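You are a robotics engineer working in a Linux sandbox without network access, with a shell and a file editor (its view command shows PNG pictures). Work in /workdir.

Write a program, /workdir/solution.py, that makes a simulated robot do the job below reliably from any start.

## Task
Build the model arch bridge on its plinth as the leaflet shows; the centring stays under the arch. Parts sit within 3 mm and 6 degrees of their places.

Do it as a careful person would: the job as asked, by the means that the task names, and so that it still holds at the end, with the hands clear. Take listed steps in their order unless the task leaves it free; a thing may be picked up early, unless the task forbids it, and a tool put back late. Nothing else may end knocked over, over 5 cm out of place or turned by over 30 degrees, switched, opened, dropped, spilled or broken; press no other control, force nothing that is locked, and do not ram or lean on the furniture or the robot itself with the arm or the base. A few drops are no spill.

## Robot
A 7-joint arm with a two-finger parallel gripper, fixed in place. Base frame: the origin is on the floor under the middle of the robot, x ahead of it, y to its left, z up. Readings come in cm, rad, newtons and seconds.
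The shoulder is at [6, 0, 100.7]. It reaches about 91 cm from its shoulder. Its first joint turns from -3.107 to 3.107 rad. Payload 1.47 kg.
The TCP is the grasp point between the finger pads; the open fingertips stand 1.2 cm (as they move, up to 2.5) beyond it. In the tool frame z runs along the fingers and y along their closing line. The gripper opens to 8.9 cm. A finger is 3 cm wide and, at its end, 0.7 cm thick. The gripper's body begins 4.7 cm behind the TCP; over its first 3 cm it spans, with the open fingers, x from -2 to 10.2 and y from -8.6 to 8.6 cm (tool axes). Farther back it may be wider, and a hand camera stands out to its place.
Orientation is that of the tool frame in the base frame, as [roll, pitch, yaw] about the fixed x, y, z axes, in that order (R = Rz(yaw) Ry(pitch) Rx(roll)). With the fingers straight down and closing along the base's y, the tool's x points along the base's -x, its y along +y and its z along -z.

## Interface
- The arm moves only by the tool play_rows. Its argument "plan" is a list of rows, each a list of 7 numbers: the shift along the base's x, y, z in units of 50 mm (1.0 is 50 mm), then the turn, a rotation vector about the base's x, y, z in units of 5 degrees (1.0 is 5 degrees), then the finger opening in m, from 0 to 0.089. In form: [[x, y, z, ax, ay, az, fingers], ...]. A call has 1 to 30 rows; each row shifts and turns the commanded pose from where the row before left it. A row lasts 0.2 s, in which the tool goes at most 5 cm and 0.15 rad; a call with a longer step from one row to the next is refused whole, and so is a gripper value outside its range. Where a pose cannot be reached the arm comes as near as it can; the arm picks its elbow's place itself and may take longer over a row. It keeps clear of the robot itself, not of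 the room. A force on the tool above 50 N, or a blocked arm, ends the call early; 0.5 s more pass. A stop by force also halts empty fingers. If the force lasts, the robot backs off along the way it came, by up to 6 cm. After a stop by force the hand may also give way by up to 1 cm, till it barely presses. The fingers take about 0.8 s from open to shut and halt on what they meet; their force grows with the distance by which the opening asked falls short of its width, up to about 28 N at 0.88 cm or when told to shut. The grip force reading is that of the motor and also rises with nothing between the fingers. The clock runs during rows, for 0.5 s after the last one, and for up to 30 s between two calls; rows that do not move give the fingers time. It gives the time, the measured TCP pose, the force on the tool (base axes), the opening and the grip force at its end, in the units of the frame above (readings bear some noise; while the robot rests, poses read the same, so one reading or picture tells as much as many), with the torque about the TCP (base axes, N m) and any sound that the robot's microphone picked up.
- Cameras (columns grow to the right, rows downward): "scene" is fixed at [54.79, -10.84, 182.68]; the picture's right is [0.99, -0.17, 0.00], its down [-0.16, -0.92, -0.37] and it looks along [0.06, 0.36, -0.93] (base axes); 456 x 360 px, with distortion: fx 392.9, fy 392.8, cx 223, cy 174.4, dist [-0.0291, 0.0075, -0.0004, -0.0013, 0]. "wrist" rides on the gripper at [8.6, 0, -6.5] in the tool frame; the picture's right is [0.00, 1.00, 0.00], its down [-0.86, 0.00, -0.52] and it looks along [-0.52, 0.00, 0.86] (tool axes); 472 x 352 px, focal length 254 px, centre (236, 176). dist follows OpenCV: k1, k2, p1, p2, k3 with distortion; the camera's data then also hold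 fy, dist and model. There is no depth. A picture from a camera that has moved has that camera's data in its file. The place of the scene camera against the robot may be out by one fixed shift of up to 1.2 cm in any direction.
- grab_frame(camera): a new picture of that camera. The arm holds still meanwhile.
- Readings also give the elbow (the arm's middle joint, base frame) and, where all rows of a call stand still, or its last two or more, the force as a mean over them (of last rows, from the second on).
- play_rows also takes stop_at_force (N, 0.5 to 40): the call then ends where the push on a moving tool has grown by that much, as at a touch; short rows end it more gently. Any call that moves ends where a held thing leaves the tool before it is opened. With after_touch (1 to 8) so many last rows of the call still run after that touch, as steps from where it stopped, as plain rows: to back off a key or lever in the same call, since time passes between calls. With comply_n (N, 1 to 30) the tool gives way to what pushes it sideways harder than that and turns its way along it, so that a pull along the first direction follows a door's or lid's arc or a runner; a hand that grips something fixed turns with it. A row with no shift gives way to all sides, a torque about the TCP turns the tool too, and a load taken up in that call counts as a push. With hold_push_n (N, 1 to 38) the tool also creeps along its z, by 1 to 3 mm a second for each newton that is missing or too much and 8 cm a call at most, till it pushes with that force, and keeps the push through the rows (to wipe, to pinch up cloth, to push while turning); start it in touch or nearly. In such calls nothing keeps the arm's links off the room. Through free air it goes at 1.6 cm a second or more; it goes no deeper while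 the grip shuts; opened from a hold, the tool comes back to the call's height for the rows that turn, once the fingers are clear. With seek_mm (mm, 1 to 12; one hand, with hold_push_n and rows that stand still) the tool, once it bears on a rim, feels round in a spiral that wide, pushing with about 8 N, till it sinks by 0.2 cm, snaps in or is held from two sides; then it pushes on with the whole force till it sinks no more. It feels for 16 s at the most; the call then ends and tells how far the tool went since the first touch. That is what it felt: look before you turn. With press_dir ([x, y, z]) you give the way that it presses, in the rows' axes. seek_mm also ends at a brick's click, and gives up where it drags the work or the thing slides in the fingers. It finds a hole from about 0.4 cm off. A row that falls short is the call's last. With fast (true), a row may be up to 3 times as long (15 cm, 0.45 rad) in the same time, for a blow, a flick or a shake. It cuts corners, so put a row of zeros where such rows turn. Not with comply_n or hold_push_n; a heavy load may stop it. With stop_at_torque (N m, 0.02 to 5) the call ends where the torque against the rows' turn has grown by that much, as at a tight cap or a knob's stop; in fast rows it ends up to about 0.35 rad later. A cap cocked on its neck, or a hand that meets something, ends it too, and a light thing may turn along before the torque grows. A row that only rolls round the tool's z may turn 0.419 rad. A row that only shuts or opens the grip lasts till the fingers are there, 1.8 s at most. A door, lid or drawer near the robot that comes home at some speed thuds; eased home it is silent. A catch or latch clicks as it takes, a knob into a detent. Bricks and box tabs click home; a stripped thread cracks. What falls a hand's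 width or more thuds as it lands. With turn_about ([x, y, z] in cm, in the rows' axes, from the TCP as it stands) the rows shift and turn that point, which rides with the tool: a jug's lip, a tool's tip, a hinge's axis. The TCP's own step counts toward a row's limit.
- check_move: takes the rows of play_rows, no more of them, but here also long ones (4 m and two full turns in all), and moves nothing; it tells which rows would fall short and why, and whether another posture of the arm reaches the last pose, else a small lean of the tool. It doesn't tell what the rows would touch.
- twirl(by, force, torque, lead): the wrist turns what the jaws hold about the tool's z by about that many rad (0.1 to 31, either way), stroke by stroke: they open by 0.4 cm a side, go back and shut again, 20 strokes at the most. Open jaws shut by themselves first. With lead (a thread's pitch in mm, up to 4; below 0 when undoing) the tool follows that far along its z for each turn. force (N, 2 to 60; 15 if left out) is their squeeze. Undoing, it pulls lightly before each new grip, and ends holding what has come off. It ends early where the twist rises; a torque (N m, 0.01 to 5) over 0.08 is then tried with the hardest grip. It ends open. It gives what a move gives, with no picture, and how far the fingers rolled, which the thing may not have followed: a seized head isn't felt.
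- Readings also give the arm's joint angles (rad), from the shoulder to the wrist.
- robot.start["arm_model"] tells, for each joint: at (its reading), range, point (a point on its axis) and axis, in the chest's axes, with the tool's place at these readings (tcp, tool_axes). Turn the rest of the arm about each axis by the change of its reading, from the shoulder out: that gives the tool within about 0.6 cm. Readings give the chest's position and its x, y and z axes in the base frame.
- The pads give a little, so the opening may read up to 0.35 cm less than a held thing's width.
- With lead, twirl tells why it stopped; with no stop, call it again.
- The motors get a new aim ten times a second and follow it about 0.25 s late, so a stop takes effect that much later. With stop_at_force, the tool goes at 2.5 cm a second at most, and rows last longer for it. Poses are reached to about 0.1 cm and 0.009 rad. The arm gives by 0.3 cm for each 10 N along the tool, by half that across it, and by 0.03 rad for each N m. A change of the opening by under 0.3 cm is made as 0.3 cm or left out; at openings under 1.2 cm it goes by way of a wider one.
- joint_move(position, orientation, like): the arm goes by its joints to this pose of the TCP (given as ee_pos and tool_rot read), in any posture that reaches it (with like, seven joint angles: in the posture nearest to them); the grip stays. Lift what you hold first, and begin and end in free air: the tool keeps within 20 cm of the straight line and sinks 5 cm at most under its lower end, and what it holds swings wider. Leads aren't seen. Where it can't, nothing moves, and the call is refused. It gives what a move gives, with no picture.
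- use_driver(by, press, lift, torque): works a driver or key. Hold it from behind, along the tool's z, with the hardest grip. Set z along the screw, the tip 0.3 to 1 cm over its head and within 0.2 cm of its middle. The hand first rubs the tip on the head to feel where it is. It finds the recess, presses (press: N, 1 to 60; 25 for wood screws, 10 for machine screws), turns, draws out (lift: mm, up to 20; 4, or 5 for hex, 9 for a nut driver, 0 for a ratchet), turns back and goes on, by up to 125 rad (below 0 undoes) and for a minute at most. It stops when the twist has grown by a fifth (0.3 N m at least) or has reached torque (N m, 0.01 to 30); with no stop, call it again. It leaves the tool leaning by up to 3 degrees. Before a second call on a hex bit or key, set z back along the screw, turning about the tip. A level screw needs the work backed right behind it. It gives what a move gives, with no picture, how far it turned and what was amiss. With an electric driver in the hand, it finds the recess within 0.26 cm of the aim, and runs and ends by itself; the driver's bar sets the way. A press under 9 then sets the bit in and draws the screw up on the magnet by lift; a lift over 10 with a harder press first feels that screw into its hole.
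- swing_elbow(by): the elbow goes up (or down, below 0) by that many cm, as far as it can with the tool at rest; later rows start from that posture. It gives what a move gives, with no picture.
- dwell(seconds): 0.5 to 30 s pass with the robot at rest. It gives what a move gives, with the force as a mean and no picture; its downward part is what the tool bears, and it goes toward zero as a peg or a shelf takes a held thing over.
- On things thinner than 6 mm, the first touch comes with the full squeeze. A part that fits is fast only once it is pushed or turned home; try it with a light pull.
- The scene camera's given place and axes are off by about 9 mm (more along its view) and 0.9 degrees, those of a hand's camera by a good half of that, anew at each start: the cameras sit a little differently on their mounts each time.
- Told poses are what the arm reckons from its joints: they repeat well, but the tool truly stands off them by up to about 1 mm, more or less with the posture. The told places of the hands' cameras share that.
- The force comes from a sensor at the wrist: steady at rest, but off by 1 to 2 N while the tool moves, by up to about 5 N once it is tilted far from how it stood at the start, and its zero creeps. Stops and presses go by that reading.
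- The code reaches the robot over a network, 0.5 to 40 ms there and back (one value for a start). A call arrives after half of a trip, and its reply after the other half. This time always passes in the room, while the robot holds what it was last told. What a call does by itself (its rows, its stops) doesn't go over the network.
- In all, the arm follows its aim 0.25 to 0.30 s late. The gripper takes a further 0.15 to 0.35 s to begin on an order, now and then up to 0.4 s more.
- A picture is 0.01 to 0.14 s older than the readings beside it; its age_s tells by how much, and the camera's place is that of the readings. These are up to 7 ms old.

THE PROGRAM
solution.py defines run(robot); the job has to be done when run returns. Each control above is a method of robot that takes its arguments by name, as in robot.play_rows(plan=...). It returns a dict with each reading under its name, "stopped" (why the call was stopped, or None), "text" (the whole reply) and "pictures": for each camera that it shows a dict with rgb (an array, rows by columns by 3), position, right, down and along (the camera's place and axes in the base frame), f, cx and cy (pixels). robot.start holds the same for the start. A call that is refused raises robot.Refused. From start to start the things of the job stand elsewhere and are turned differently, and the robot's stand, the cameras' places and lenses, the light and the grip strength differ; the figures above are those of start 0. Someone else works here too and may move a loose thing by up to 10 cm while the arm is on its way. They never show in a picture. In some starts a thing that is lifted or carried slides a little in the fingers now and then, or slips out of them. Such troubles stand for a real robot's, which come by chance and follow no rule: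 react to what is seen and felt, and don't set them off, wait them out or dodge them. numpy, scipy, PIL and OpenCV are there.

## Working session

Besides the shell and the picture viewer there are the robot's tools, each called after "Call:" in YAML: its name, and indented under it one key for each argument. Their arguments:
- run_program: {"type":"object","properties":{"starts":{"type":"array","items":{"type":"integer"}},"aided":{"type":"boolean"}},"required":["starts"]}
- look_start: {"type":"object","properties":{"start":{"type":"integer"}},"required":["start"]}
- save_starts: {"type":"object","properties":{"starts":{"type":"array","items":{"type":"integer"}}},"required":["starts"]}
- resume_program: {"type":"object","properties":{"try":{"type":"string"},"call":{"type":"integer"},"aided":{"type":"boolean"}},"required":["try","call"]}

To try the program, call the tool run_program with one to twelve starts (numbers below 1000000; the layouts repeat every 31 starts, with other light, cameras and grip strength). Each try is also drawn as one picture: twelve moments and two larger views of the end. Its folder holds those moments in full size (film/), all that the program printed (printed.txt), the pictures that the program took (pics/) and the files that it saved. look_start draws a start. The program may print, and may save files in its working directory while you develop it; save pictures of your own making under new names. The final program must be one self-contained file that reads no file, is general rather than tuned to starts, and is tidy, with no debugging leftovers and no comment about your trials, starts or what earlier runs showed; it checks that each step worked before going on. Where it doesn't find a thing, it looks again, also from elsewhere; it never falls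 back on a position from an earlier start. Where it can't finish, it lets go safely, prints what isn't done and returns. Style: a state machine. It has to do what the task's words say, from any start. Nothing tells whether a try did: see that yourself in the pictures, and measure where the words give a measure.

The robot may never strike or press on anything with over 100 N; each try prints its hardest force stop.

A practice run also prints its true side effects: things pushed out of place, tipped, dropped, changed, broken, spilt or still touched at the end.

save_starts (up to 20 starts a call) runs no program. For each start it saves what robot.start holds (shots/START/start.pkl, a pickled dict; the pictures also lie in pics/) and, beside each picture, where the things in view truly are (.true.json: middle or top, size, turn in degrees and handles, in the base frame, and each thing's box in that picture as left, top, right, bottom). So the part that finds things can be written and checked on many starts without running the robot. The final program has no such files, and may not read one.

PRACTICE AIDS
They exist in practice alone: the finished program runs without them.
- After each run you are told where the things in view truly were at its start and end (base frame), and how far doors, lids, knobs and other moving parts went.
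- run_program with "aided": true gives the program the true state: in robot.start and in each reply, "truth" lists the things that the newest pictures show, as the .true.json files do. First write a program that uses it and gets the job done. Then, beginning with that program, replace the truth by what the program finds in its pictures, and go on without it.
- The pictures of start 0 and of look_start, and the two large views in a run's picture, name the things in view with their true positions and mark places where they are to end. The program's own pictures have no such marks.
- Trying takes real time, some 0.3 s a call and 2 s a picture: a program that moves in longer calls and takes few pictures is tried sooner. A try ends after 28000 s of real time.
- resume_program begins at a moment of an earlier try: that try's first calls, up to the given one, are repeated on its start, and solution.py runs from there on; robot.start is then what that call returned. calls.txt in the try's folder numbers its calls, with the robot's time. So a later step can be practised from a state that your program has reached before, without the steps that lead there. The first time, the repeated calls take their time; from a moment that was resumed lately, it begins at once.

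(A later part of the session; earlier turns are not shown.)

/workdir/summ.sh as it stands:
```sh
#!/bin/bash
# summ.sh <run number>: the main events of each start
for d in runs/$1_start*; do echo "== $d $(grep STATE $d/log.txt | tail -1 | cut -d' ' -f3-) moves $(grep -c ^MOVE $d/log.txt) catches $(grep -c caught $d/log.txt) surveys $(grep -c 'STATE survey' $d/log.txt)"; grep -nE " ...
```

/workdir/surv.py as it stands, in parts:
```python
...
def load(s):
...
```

```bash
cd /workdir; ./summ.sh 013 4; for s in 1 3 5 16 19 26; do echo == $s; grep -E "MOVE|gap|caught|pushed|corner|  plinth|    in " runs/013_start$s/log.txt | awk '/MOVE/{keep=($0~/-> (left pier|right pier|centring)/)} keep' | sed 's/MOVE.*-> /MOVE /' | cut -c1-110 | awk '/    in/{printf "%s",$0; next} {print}' | head -22; done
```

```text
== runs/013_start1 377.200 [real 629 cpu 85 call 218] moves 5 catches 0 surveys 1
248:TROUBLE the arm refused a move (it found no way there; nothing moved)
253:TROUBLE the arm refused a move (it found no way there; nothing moved)
257:TROUBLE the arm refused a move (it found no way there; nothing moved)
261:TROUBLE the arm refused a move (it found no way there; nothing moved)
== runs/013_start16 917.100 [real 1324 cpu 169 call 507] moves 14 catches 0 surveys 1
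137:TROUBLE no free way for the arm
336:TROUBLE the arm refused a move (it found no way there; nothing moved)
578:TROUBLE a part is no longer where it was
662:JUDGE worst 1.5
== runs/013_start19 1883.500 [real 2818 cpu 348 call 1026] moves 45 catches 0 surveys 1
134:TROUBLE a part is no longer where it was
1541:JUDGE worst 296.3
== runs/013_start26 700.100 [real 1056 cpu 133 call 397] moves 11 catches 0 surveys 1
109:TROUBLE the arm refused a move (it found no way there; nothing moved)
533:JUDGE worst 2.1
== runs/013_start3 642.000 [real 1002 cpu 126 call 364] moves 10 catches 0 surveys 1
481:JUDGE worst 1.6
== runs/013_start5 697.200 [real 1090 cpu 127 call 407] moves 11 catches 1 surveys 1
329:TROUBLE a part is no longer where it was
543:JUDGE worst 1.5
== 1
MOVE left pier kind 18 open 6.2 | z[-0.    0.01 -1.  ] x[-1. -0.  0.] tcp[-19.8   7.2   9.5] | z[-0.  0. -1.] 
  corner -1 -0.063
    in [-0.196  0.288 -1.603]    in [ 0.006 -1.81  -1.387]    in [ 0.105 -0.211 -1.598]    in [ 0.405 -0.511 -1.595]  gap -0.043 [ 0.195 -0.087  1.801] [-0.03 -0.06 -0.01]
  pushed [0.895 0.014 1.803]
  plinth 367.000 [0.85, 0.93] [-0.02   0.041 -0.     0.    -0.    -0.007]
MOVE right pier kind 18 open 6.2 | z[ 0.01 -0.   -1.  ] x[-0.9 -0.3 -0. ] tcp[26.9  7.7  7.1] | z[ 0.  0. -1.]
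  corner -1 0.121
    in [ 0.205 -0.211 -1.598]    in [ 0.302  0.493 -1.003]    in [ 0.404 -0.31  -1.397]    in [ 0.005 -0.71  -1.395]  gap -0.004 [0.294 0.314 1.899] [0.04 0.03 0.  ]
  pushed [-1.505 -0.488  1.799]
  plinth 404.000 [0.94, 0.91] [-0.02   0.041 -0.     0.    -0.    -0.007]
MOVE centring kind 54 open 6.2 | z[ 0.  0. -1.] x[-1.   0.2 -0. ] tcp[-25.7  -3.1   4.9] | z[ 0.  0. -1.] x[ 1
  corner -1 0.221
    in [ 0.104 -0.409 -1.197]    in [ 0.102  1.791 -1.313]    in [ 0.105  1.085 -2.108]    in [ 0.204 -0.11  -1.399]  gap 0.048 [0.494 0.116 2.201] [0.17 0.06 0.01]
  plinth 400.000 [0.78, 0.88] [ 0.    -0.016  0.     0.    -0.    -0.009]
== 3
MOVE right pier kind 54 open 6.2 | z[ 0.    0.01 -1.  ] x[-1. -0. -0.] tcp[-26.9   8.8   9.4] | z[ 0. -0. -1.]
  corner -1 0.170
    in [-0.07   0.067 -1.4  ]    in [ 0.07   0.351 -1.501]    in [-0.069 -0.074 -1.3  ]    in [-0.137 -0.569 -1.199]  gap 0.044 [0.279 0.289 1.9  ] [ 0.02  0.12 -0.01]
  pushed [-1.766 -0.363  0.499]
  plinth 427.000 [0.92, 0.92] [ 0.041  0.015  0.     0.    -0.    -0.002]
MOVE left pier kind 22 open 6.2 | z[ 0.26  0.39 -0.89] x[0.3 0.8 0.5] tcp[29.7 14.1  6.8] | z[ 0.64 -0.   -0.7
  corner -1 0.208
    in [-0.423 -0.005 -1.3  ]    in [ 0.003 -0.286 -1.499]    in [-0.427  0.701 -1.702]    in [ 0.701  1.275 -1.102]  gap 0.099 [ 0.069 -0.066  1.9  ] [0.08 0.01 0.02]
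  pushed [2.045 0.512 2.001]
  plinth 357.000 [0.5, 0.93] [ 0.039 -0.124  0.     0.    -0.    -0.006]
MOVE centring kind 54 open 6.2 | z[ 0.    0.01 -1.  ] x[1.  0.1 0. ] tcp[-24.5  -3.7   4.9] | z[ 0.  0. -1.] x
  corner -1 0.142
    in [-0.636  0.204 -1.801]    in [-1.967 -1.854 -1.698]    in [-0.347 -0.643 -1.999]    in [-0.071  0.35  -1.401]  gap 0.014 [ 0.001 -0.281  0.701] [-0.08  0.02 -0.02]
  plinth 398.000 [0.59, 0.83] [ 0.025  0.003  0.     0.    -0.    -0.004]
== 5
MOVE left pier kind 18 open 6.2 | z[-0.  0. -1.] x[-0.4  0.9  0. ] tcp[-29.2   4.6   9.4] | z[-0. -0. -1.] x[ 
  corner -1 1.026
  gap 1.355 [0.208 0.494 1.801] [0.02 0.04 0.  ]
  caught [-0.151  1.127  4.001] [ 3.048 -3.038  0.001]
  corner 1 0.189
    in [-0.352  0.213 -1.5  ]    in [-0.144  1.415 -1.199]    in [-0.14   0.142 -1.4  ]    in [-0.138 -0.423 -1.301]  gap 0.031 [-0.214 -0.214  1.499] [ 0.   -0.04  0.  ]
  pushed [ 2.332 -0.348  1.403]
  plinth 355.000 [0.5, 0.91, 0.91, 0.91, 0.64, 0.64, 0.63] [-0.151 -0.184 -0.     0.     0.     0.003]
MOVE right pier kind 121 open 5.9 | z[ 0.22  0.45 -0.86] x[0.4 0.8 0.5] tcp[30.2 10.9  7.5] | z[-0.    0.5  -0
  corner -1 0.347
    in [-0.424  0.424 -0.9  ]    in [-0.426  0.706 -0.5  ]    in [-0.423  0.141 -1.2  ]    in [-0.422 -0.566 -0.501]  gap 0.217 [-0.286 -0.003  2.   ] [ 0.03  0.06 -0.05]
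  pushed [-1.699 -0.29   2.197]
  plinth 406.000 [0.96, 0.91] [-0.151 -0.184 -0.     0.     0.     0.003]
MOVE centring kind 54 open 6.2 | z[ 0.    0.01 -1.  ] x[-1.  -0.1 -0. ] tcp[-28.2  -4.5   6.1] | z[-0.  0. -1.
  corner -1 0.254
    in [-0.422  0.142 -1.6  ]    in [ 0.134  3.113 -0.897]    in [-0.212  0.779 -1.699]    in [-0.491 -0.353 -2.001]  gap 0.100 [-0.001  0.141  0.3  ] [-0.02  0.04  0.01]
  plinth 399.000 [0.64, 0.88] [-0.165 -0.279 -0.001  0.     0.     0.005]
== 16
MOVE right pier kind 55 open 6.2 | z[ 0.07  0.17 -0.98] x[-0.4 -0.9 -0.2] tcp[-22.8   5.8   8.2] | z[-0.17  0.
  corner -1 0.219
    in [ 0.711 -0.28  -1.298]    in [ 0.357  0.921 -0.796]    in [ 0.57  -0.28  -1.299]    in [ 0.287 -0.138 -1.299]  gap 0.065 [-0.077 -0.217  1.699] [-0.04 -0.02  0.01]
  pushed [-1.068 -1.206  1.793]
  plinth 436.000 [0.72, 0.89] [-0.003 -0.119 -0.     0.     0.    -0.009]
MOVE left pier kind 53 open 6.2 | z[-0.    0.17 -0.99] x[-0.   1.   0.2] tcp[-24.    5.6   8.9] | z[-0.17  0. 
  corner -1 0.045
    in [ 0.215 -0.351 -0.8  ]    in [ 0.495 -1.625 -0.503]    in [ 0.498 -0.493 -0.9  ]    in [ 0.357  0.074 -1.099]  gap -0.046 [ 0.49  -0.217  1.401] [ 0.05  0.04 -0.01]
  pushed [ 2.048 -0.074  0.607]
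  plinth 375.000 [0.69, 0.86] [-0.002 -0.064 -0.     0.     0.    -0.009]
MOVE centring kind 54 open 6.2 | z[ 0.01 -0.01 -1.  ] x[-1. -0. -0.] tcp[-24.5  -3.5   6.1] | z[-0.  0. -1.] x
  corner -1 0.123
    in [-0.067 -0.491 -1.302]    in [-0.568 -3.252 -0.011]    in [ 0.144 -1.835 -1.105]    in [-0.067  0.074 -1.1  ]  gap 0.146 [-0.074  0.35   1.201] [-0.14  0.02 -0.03]
  plinth 412.000 [0.56, 0.77] [-0.005  0.129  0.     0.     0.    -0.009]
== 19
MOVE left pier kind 52 open 6.2 | z[-0.03  0.33 -0.94] x[-0.1  0.9  0.3] tcp[23.4  5.2  8. ] | z[-0.34  0.   -
  corner -1 0.118
    in [-0.068 -0.07  -1.2  ]    in [ 0.291 -1.271 -0.801]    in [-0.069  0.213 -1.4  ]    in [ 0.068  0.92  -0.799]  gap -0.012 [ 0.068 -0.213  1.8  ] [-0.03 -0.03  0.02]
  pushed [ 1.553 -0.135  1.703]
  plinth 369.000 [0.84, 0.9] [ 0.011  0.038  0.     0.     0.    -0.007]
== 26
MOVE left pier kind 18 open 6.2 | z[-0.  0. -1.] x[-0.1  1.   0. ] tcp[-23.5   6.2   9.5] | z[-0.  0. -1.] x[ 
  corner -1 0.182
    in [-0.421 -0.003 -1.201]    in [-0.279 -0.145 -1.5  ]    in [-0.349 -0.075 -1.801]    in [-0.068 -0.073 -1.   ]  gap 0.022 [ 0.067 -0.067  1.4  ] [-0.01 -0.02  0.  ]
  pushed [ 1.062 -0.211 -0.497]
  plinth 374.000 [0.94, 0.91] [0. 0. 0. 0. 0. 0.]
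MOVE right pier kind 54 open 6.2 | z[-0. -0. -1.] x[ 1.  0. -0.] tcp[ 26.6 -13.1   9.6] | z[ 0.  0. -1.] x[ 1.
  corner -1 0.215
    in [-0.069 -0.213 -0.5  ]    in [ 0.     0.565 -0.501]    in [-0.068 -0.356 -0.899]    in [-0.421 -0.286 -1.1  ]  gap 0.081 [-0.005  0.287  1.699] [-0.02  0.06 -0.01]
  pushed [-1.343  0.35  -0.404]
  plinth 403.000 [0.5, 0.89, 0.89, 0.89, 0.89, 0.89, 0.89] [-0.038 -0.007 -0.002  0.    -0.    -0.009]
MOVE centring kind 18 open 6.2 | z[-0.02 -0.   -1.  ] x[-1.  -0.1  0. ] tcp[-24.4  -3.6   4.9] | z[ 0.  0. -1.
  corner -1 0.157
    in [ 0.144  0.139 -1.2  ]    in [-0.426  2.26  -1.106]    in [-0.492 -0.357 -1.   ]    in [-0.279 -0.145 -1.3  ]  gap 0.074 [0.14  0.425 0.399] [-0.02  0.06  0.01]
  plinth 402.000 [0.58, 0.85] [-0.026 -0.125 -0.002  0.    -0.    -0.01 ]
```

```bash
cd /workdir && grep -E "MOVE|TROUBLE|table|best spot|access" runs/013_start19/log.txt | cut -c1-250 | head -50; echo; grep -B12 -m1 TROUBLE runs/013_start1/log.txt | cut -c1-250; tail -50 runs/013_start1/calls.txt | head -14 | cut -c1-300
```

```text
table ['left pier', 'right pier'] [[0.33, 0.33], [9.05, 9.05]]
MOVE pier mid[23.42  4.84  5.38] rpy[-0.4  0.5 96.3] err[-0.03 -0.11  0.04] -> left pier kind 52 open 6.2 | z[-0.03  0.33 -0.94] x[-0.1  0.9  0.3] tcp[23.4  5.2  8. ] | z[-0.34  0.   -0.94] x[-0.9  0.   0.3] tcp[-10.3   0.    9.1]
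  access [0.185] [6.21]
  access [0.181] [6.21]
table ['right pier'] [[9.05]]
best spot 23.303 2.093
MOVE pier mid[-30.54  17.84   0.82] rpy[-89.4   0.4 -26.1] err[ 0.33 -0.12  0.18] -> pier mid[24.   5.   2.2] rpy[-90.   0. -90.] err[ 27.49 -20.7   -4.34] kind 129 open 5.9 | z[ 0.15  0.32 -0.94] x[0.4 0.8 0.4] tcp[-28.9  17.9   3.1] | z[ 0.34 -0.  
  access [1.05] [5.89]
table ['right pier'] [[9.05]]
best spot 22.839 1.978
MOVE pier mid[24.03  5.02  2.25] rpy[-89.9   0.  -89.9] err[ 0.03 -0.02  0.01] -> pier mid[24.   5.   2.2] rpy[-90.  -0. -30.] err[-0.01 -0.   -0.04] kind 128 open 5.9 | z[ 0.18  0.   -0.98] x[1.  0.  0.2] tcp[24.6  3.6  4.5] | z[ 0.09  0.15 -0.98] x
TROUBLE a part is no longer where it was
table ['right pier'] [[9.17]]
best spot 22.853 2.212
MOVE pier mid[27.05  5.63  2.27] rpy[-89.5   0.4 -90.5] err[-0.01 -0.03  0.02] -> pier mid[24.   5.   2.2] rpy[-90.   0. -90.] err[-2.61  1.7  -0.04] kind 165 open 5.9 | z[ 0.35  0.   -0.94] x[-0.9  0.  -0.3] tcp[27.8  4.1  4.5] | z[ 0.34 -0.   -0.94
  access [1.057] [5.92]
table ['right pier'] [[9.05]]
best spot 23.041 2.111
MOVE pier mid[24.11  5.11  2.28] rpy[-90.2   0.2 -90. ] err[ 0.05 -0.01  0.04] -> pier mid[24.   3.   2.2] rpy[-90.  -0. -60.] err[-1.53 -1.41 -0.04] kind 164 open 5.9 | z[ 0.17  0.   -0.99] x[-1.   0.  -0.2] tcp[24.7  3.6  4.5] | z[ 0.15  0.09 -0.98
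  access [1.013] [5.89]
table ['right pier'] [[8.94]]
best spot 22.609 2.002
MOVE pier mid[24.07  3.12  2.27] rpy[-89.9   0.5 -60.3] err[0.   0.02 0.02] -> pier mid[24.   5.   2.2] rpy[-90.   0. -90.] err[ 1.29  1.4  -0.04] kind 128 open 5.9 | z[ 0.15  0.09 -0.98] x[0.9 0.5 0.2] tcp[25.3  2.1  4.5] | z[ 0.17 -0.   -0.98] x[ 1
  access [1.053] [5.92]
table ['right pier'] [[9.04]]
best spot 23.020 2.091
MOVE pier mid[24.06  5.03  2.28] rpy[-90.1   0.2 -90.3] err[ 0.06 -0.03  0.04] -> pier mid[24.   3.   2.2] rpy[-90.  -0. -60.] err[-1.43 -1.41 -0.04] kind 164 open 5.9 | z[ 0.17  0.   -0.99] x[-1.   0.  -0.2] tcp[24.7  3.6  4.5] | z[ 0.15  0.09 -0.98
  access [0.999] [5.89]
table ['right pier'] [[8.96]]
best spot 22.625 2.017
MOVE pier mid[24.12  3.1   2.27] rpy[-89.8   0.4 -60.4] err[ 0.03 -0.02  0.03] -> pier mid[24.   5.   2.2] rpy[-90.   0. -90.] err[ 1.29  1.4  -0.04] kind 128 open 5.9 | z[ 0.15  0.09 -0.98] x[0.9 0.5 0.2] tcp[25.4  2.1  4.5] | z[ 0.17 -0.   -0.98] x
  access [1.083] [5.89]
table ['right pier'] [[9.03]]
best spot 22.970 2.043
MOVE pier mid[24.06  4.95  2.25] rpy[-89.8   0.1 -90. ] err[0.09 0.02 0.01] -> pier mid[24.   3.   2.2] rpy[-90.  -0. -60.] err[-1.33 -1.31 -0.04] kind 164 open 5.9 | z[ 0.18  0.   -0.98] x[-1.   0.  -0.2] tcp[24.6  3.5  4.5] | z[ 0.15  0.09 -0.98] x
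  access [0.987] [5.92]
table ['right pier'] [[8.95]]
best spot 22.621 2.014
MOVE pier mid[24.05  3.07  2.26] rpy[-89.9   0.5 -60.1] err[ 0.06 -0.    0.01] -> pier mid[24.   5.   2.2] rpy[-90.   0. -90.] err[ 1.39  1.4  -0.04] kind 128 open 5.9 | z[ 0.15  0.1  -0.98] x[0.9 0.5 0.2] tcp[25.3  2.1  4.5] | z[ 0.17 -0.   -0.98] x
  access [1.051] [5.92]
table ['right pier'] [[9.05]]
best spot 22.989 2.061
MOVE pier mid[24.06  4.97  2.25] rpy[-89.9   0.1 -90.2] err[ 0.02 -0.07  0.  ] -> pier mid[24.   3.   2.2] rpy[-90.  -0. -60.] err[-1.43 -1.41 -0.04] kind 164 open 5.9 | z[ 0.18  0.   -0.98] x[-1.   0.  -0.2] tcp[24.6  3.5  4.5] | z[ 0.15  0.09 -0.98
  access [0.969] [5.89]
table ['right pier'] [[8.98]]
best spot 22.650 2.042
MOVE pier mid[24.08  3.05  2.26] rpy[-89.9   0.4 -60.6] err[ 0.06 -0.04  0.02] -> pier mid[24.   5.   2.2] rpy[-90.   0. -90.] err[ 1.39  1.4  -0.04] kind 128 open 5.9 | z[ 0.15  0.09 -0.98] x[0.9 0.5 0.2] tcp[25.3  2.   4.5] | z[ 0.17 -0.   -0.98] x
  access [1.04] [5.89]
table ['right pier'] [[9.05]]
best spot 22.999 2.071

  part arch stone mid[-17.81 -10.96   1.35] rpy[ 0.2 -0.2 78.5] err[0.1  0.15 0.1 ] 0.984
picture #40 call191 cam[-21.1 -25.2   8. ]
  refit roadway 0.890 [ 0.001 -0.165 -0.157  0.001 -0.015 -0.001]
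  refit arch stone 0.982 [ 0.015 -0.062 -0.004 -0.    -0.003 -0.004]
  refit pier 0.751 [-0.016 -0.058 -0.001  0.006 -0.001  0.002]
  part arch stone mid[-17.75 -10.95   1.35] rpy[ 0.2 -0.4 78.3] err[0.11 0.09 0.09] 0.982
STATE take 346.900 [real 569 cpu 81 call 192]
  width 4.400 27.700 [-0.1  0.1 -0.4]
picture #41 call196 cam[-20.7 -23.2   7.4]
  held [1.03] [-0.138 -0.    -0.016 -0.     0.008  0.   ]
STATE line_up 350.900 [real 576 cpu 81 call 196]
  access [1.208] [6.2]
TROUBLE the arm refused a move (it found no way there; nothing moved)
172 306.2 s dwell
173 310.0 s play_rows
174 313.5 s play_rows
175 314.8 s play_rows
176 317.6 s play_rows
177 319.2 s joint_move
178 320.3 s dwell
179 320.3 s grab_frame
180 322.2 s joint_move
181 323.2 s dwell
182 323.2 s grab_frame
183 331.2 s play_rows
184 334.0 s joint_move
185 336.6 s joint_move
```

```bash
cd /workdir && for s in 1 16 26; do grep -E "MOVE|TROUBLE|STATE (put|line|rec)|not arr" runs/013_start$s/log.txt | grep -B3 -A5 -m2 TROUBLE | cut -c1-330; echo; done; ls runs/013_start1; python - <<'E'
import pickle
r=pickle.load(open('runs/013_start1/rec.pkl','rb')); print(r['start'].keys()); print(r['start']['arm_model']['range'])
E
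```

```text
STATE line_up 297.100 [real 500 cpu 73 call 165]
MOVE arch stone mid[-17.84 -10.84   1.39] rpy[ 0.6  0.4 78.5] err[0.22 0.18 0.13] -> right lower stone kind 15 open 6.2 | z[ 0.09  0.49 -0.87] x[-0.2 -0.9 -0.5] tcp[-18.2 -12.7   3.4] | z[-0.31  0.   -0.95] x[-1.   0.   0.3] tcp[ 6.6 -0.1  8.8]
STATE line_up 350.900 [real 576 cpu 81 call 196]
TROUBLE the arm refused a move (it found no way there; nothing moved)
STATE recover 352.400 [real 578 cpu 81 call 197]
STATE put_aside 353.500 [real 580 cpu 81 call 198]
TROUBLE the arm refused a move (it found no way there; nothing moved)
STATE recover 356.700 [real 588 cpu 84 call 199]
STATE put_aside 357.800 [real 590 cpu 84 call 200]
TROUBLE the arm refused a move (it found no way there; nothing moved)
STATE recover 357.800 [real 590 cpu 84 call 200]
STATE put_aside 358.800 [real 592 cpu 84 call 201]

STATE line_up 166.500 [real 265 cpu 57 call 81]
MOVE pier mid[24.1  18.81  0.72] rpy[-90.    0.1  33.5] err[-0.07  0.07 -0.06] -> pier mid[-24.    5.    2.2] rpy[-90.   0.  90.] err[-20.46  27.68  -4.19] kind 232 open 8.9 | ASKEW z[-0.31  0.7  -0.64] x[-0.3  0.6  0.8] tcp[26.9 14.2  2.8] | z[-0.77  0.   -0.64] x[-0.6  0.   0.8] tcp[-18.6   5.    4.2]
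STATE put_aside 232.500 [real 354 cpu 65 call 122]
TROUBLE no free way for the arm
STATE recover 232.500 [real 355 cpu 66 call 122]
STATE put_aside 241.300 [real 367 cpu 66 call 124]
MOVE pier mid[-24.07   5.04   2.14] rpy[-89.9  -0.   89.8] err[-0.08  0.06  0.05] -> pier mid[-26.    3.    2.2] rpy[-90.   0. 120.] err[-2.88 -0.02  0.13] kind 164 open 5.9 | z[-0.17  0.   -0.98] x[ 1.  -0.  -0.2] tcp[-24.7   6.5   4.4] | z[-0.15 -0.09 -0.98] x[ 0.9  0.5 -0.2] tcp[-27.2   4.    4.4]
STATE put_aside 287.500 [real 428 cpu 73 call 150]
MOVE pier mid[-25.98   2.88   2.17] rpy[-90.7  -0.1 120. ] err[-0.05 -0.02  0.1 ] -> pier mid[-24.    5.    5.3] rpy[ 0.  0. 90.] err[2.86 0.08 3.21] kind 125 open 5.1 | z[ 0.31  0.18 -0.94] x[-0.8 -0.5 -0.4] tcp[-28.    3.4   5.4] | z[-0.94  0.   -0.34] x[-0.3  0.   0.9] tcp[-20.8   6.5   6.8]
--
STATE line_up 443.500 [real 646 cpu 92 call 238]
MOVE arch stone mid[23.59  2.92  1.36] rpy[  0.4  -0.1 -86.6] err[-0.05 -0.01 -0.08] -> right lower stone kind 57 open 6.2 | z[-0.02  0.5  -0.87] x[ 0.1 -0.9 -0.5] tcp[23.7  1.3  3.5] | z[-0.31  0.   -0.95] x[-1.   0.   0.3] tcp[7.  0.1 8.7]
STATE line_up 512.500 [real 750 cpu 105 call 277]
TROUBLE the arm refused a move (it found no way there; nothing moved)
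STATE recover 513.900 [real 753 cpu 106 call 278]
STATE put_aside 514.900 [real 754 cpu 106 call 279]
MOVE arch stone mid[21.93 -1.02  1.83] rpy[  4.  -78.1 146.2] err[-0.11  0.07  0.01] -> right lower stone kind 26 open 6.2 | z[ 0.02 -0.03 -1.  ] x[ 0.9 -0.5  0. ] tcp[22.5 -1.3  3.1] | z[ 0.53 -0.01 -0.85] x[ 0.8 -0.   0.5] tcp[6.3 0.  7.5]
STATE line_up 564.900 [real 826 cpu 116 call 302]
MOVE arch stone mid[-29.75  -9.89   1.35] rpy[ -0.   -0.2 104.8] err[0.05 0.01 0.12] -> left lower stone kind 50 open 6.2 | z[-0.16  0.62 -0.76] x[-0.2  0.7  0.6] tcp[-29.3 -11.6   3.4] | z[ 0.14 -0.   -0.99] x[-1.   0.  -0.1] tcp[-6.9  0.2  8.7]

STATE line_up 105.900 [real 213 cpu 44 call 48]
MOVE pier mid[28.57 19.08  0.78] rpy[-90.   -0.6  38. ] err[0.02 0.05 0.14] -> pier mid[-24.    5.    2.2] rpy[-90.   0. -90.] err[-6.36 13.34 -4.14] kind 267 open 8.8 | z[-0.39  0.51 -0.77] x[ 0.5 -0.6 -0.6] tcp[31.6 15.1  3. ] | z[ 0.64 -0.   -0.77] x[-0.8 -0.  -0.6] tcp[-29.    5.    4.5]
STATE put_aside 169.400 [real 298 cpu 52 call 89]
TROUBLE the arm refused a move (it found no way there; nothing moved)
STATE recover 171.800 [real 302 cpu 52 call 90]
STATE put_aside 172.800 [real 304 cpu 52 call 91]
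MOVE pier mid[-23.91   4.98   2.25] rpy[-89.9   0.8 -90.4] err[-0.01 -0.04  0.21] -> pier mid[ 26.  -13.    5.3] rpy[0. 0. 0.] err[ 16.18 -34.79  -1.2 ] kind 161 open 5.9 | z[-0.34  0.02 -0.94] x[-0.9  0.   0.3] tcp[-22.6   3.5   4.9] | z[ 0.    0.94 -0.34] x[ 0.  -0.3 -0.9] tcp[ 27.5 -15.6   6.6]
STATE put_aside 225.400 [real 369 cpu 60 call 116]
MOVE pier mid[ 26.03 -13.13   5.41] rpy[-0.3  0.   0.2] err[ 0.01 -0.01  0.11] -> right pier kind 54 open 6.2 | z[-0. -0. -1.] x[ 1.  0. -0.] tcp[ 26.6 -13.1   9.6] | z[ 0.  0. -1.] x[ 1. -0.  0.] tcp[10.5  0.1 10.6]

calls.txt
film
film.png
log.txt
pics
printed.txt
rec.pkl
solution.py
dict_keys(['stopped', 'text', 'time_s', 'ee_pos', 'tool_rot', 'ft_force', 'moment', 'grip_width', 'grip_force', 'joint angles', 'elbow', 'chest position', 'chest axes', 'truth', 'arm_model'])
[[-3.05433, 3.05433], [-2.02458, 2.05949], [-3.05433, 3.05433], [-0.05236, 3.15905], [-3.05433, 3.05433], [-1.65806, 3.10669], [-3.05433, 3.05433]]
```

View /workdir/runs/013_start1/film.png

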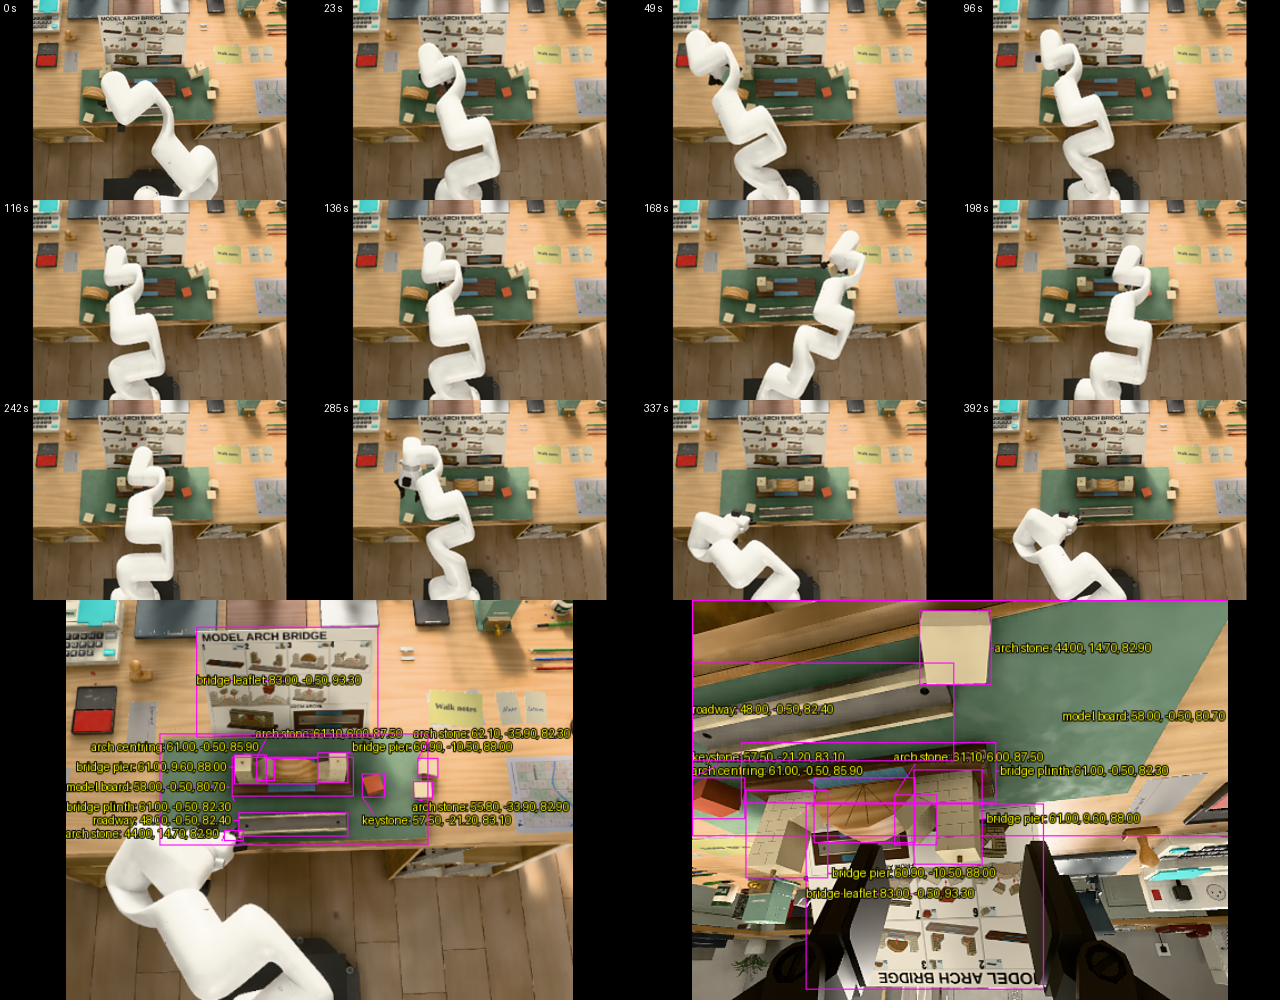

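```bash
cd /workdir && ls && wc -l src/*
```

```text
build.sh
data
dev.py
ed.py
exp1.py
exp2.py
exp3.py
exp4.py
exp5.py
fing.py
geo.py
lay
lib.py
mklay.py
mont.py
pics
rec.py
runs
shots
show.py
show2.py
solution.py
src
src_v1
src_v2
start0
summ.sh
surv.py
t_board.py
t_built.py
t_col.py
t_e.py
t_fake.py
t_find.py
t_kin.py
t_plan.py
t_r.py
t_rw.py
t_steps.py
t_trav.py
t_x.py
v
    87 src/a_head.py
    94 src/b_kin.py
   132 src/c_shape.py
   126 src/d_kit.py
   213 src/e_see.py
    60 src/f_find.py
   153 src/f_parts.py
    49 src/g_room.py
   182 src/h_arm.py
   115 src/i_grips.py
   213 src/j_bench.py
   164 src/k_plan.py
   327 src/m_job.py
  1915 total
```

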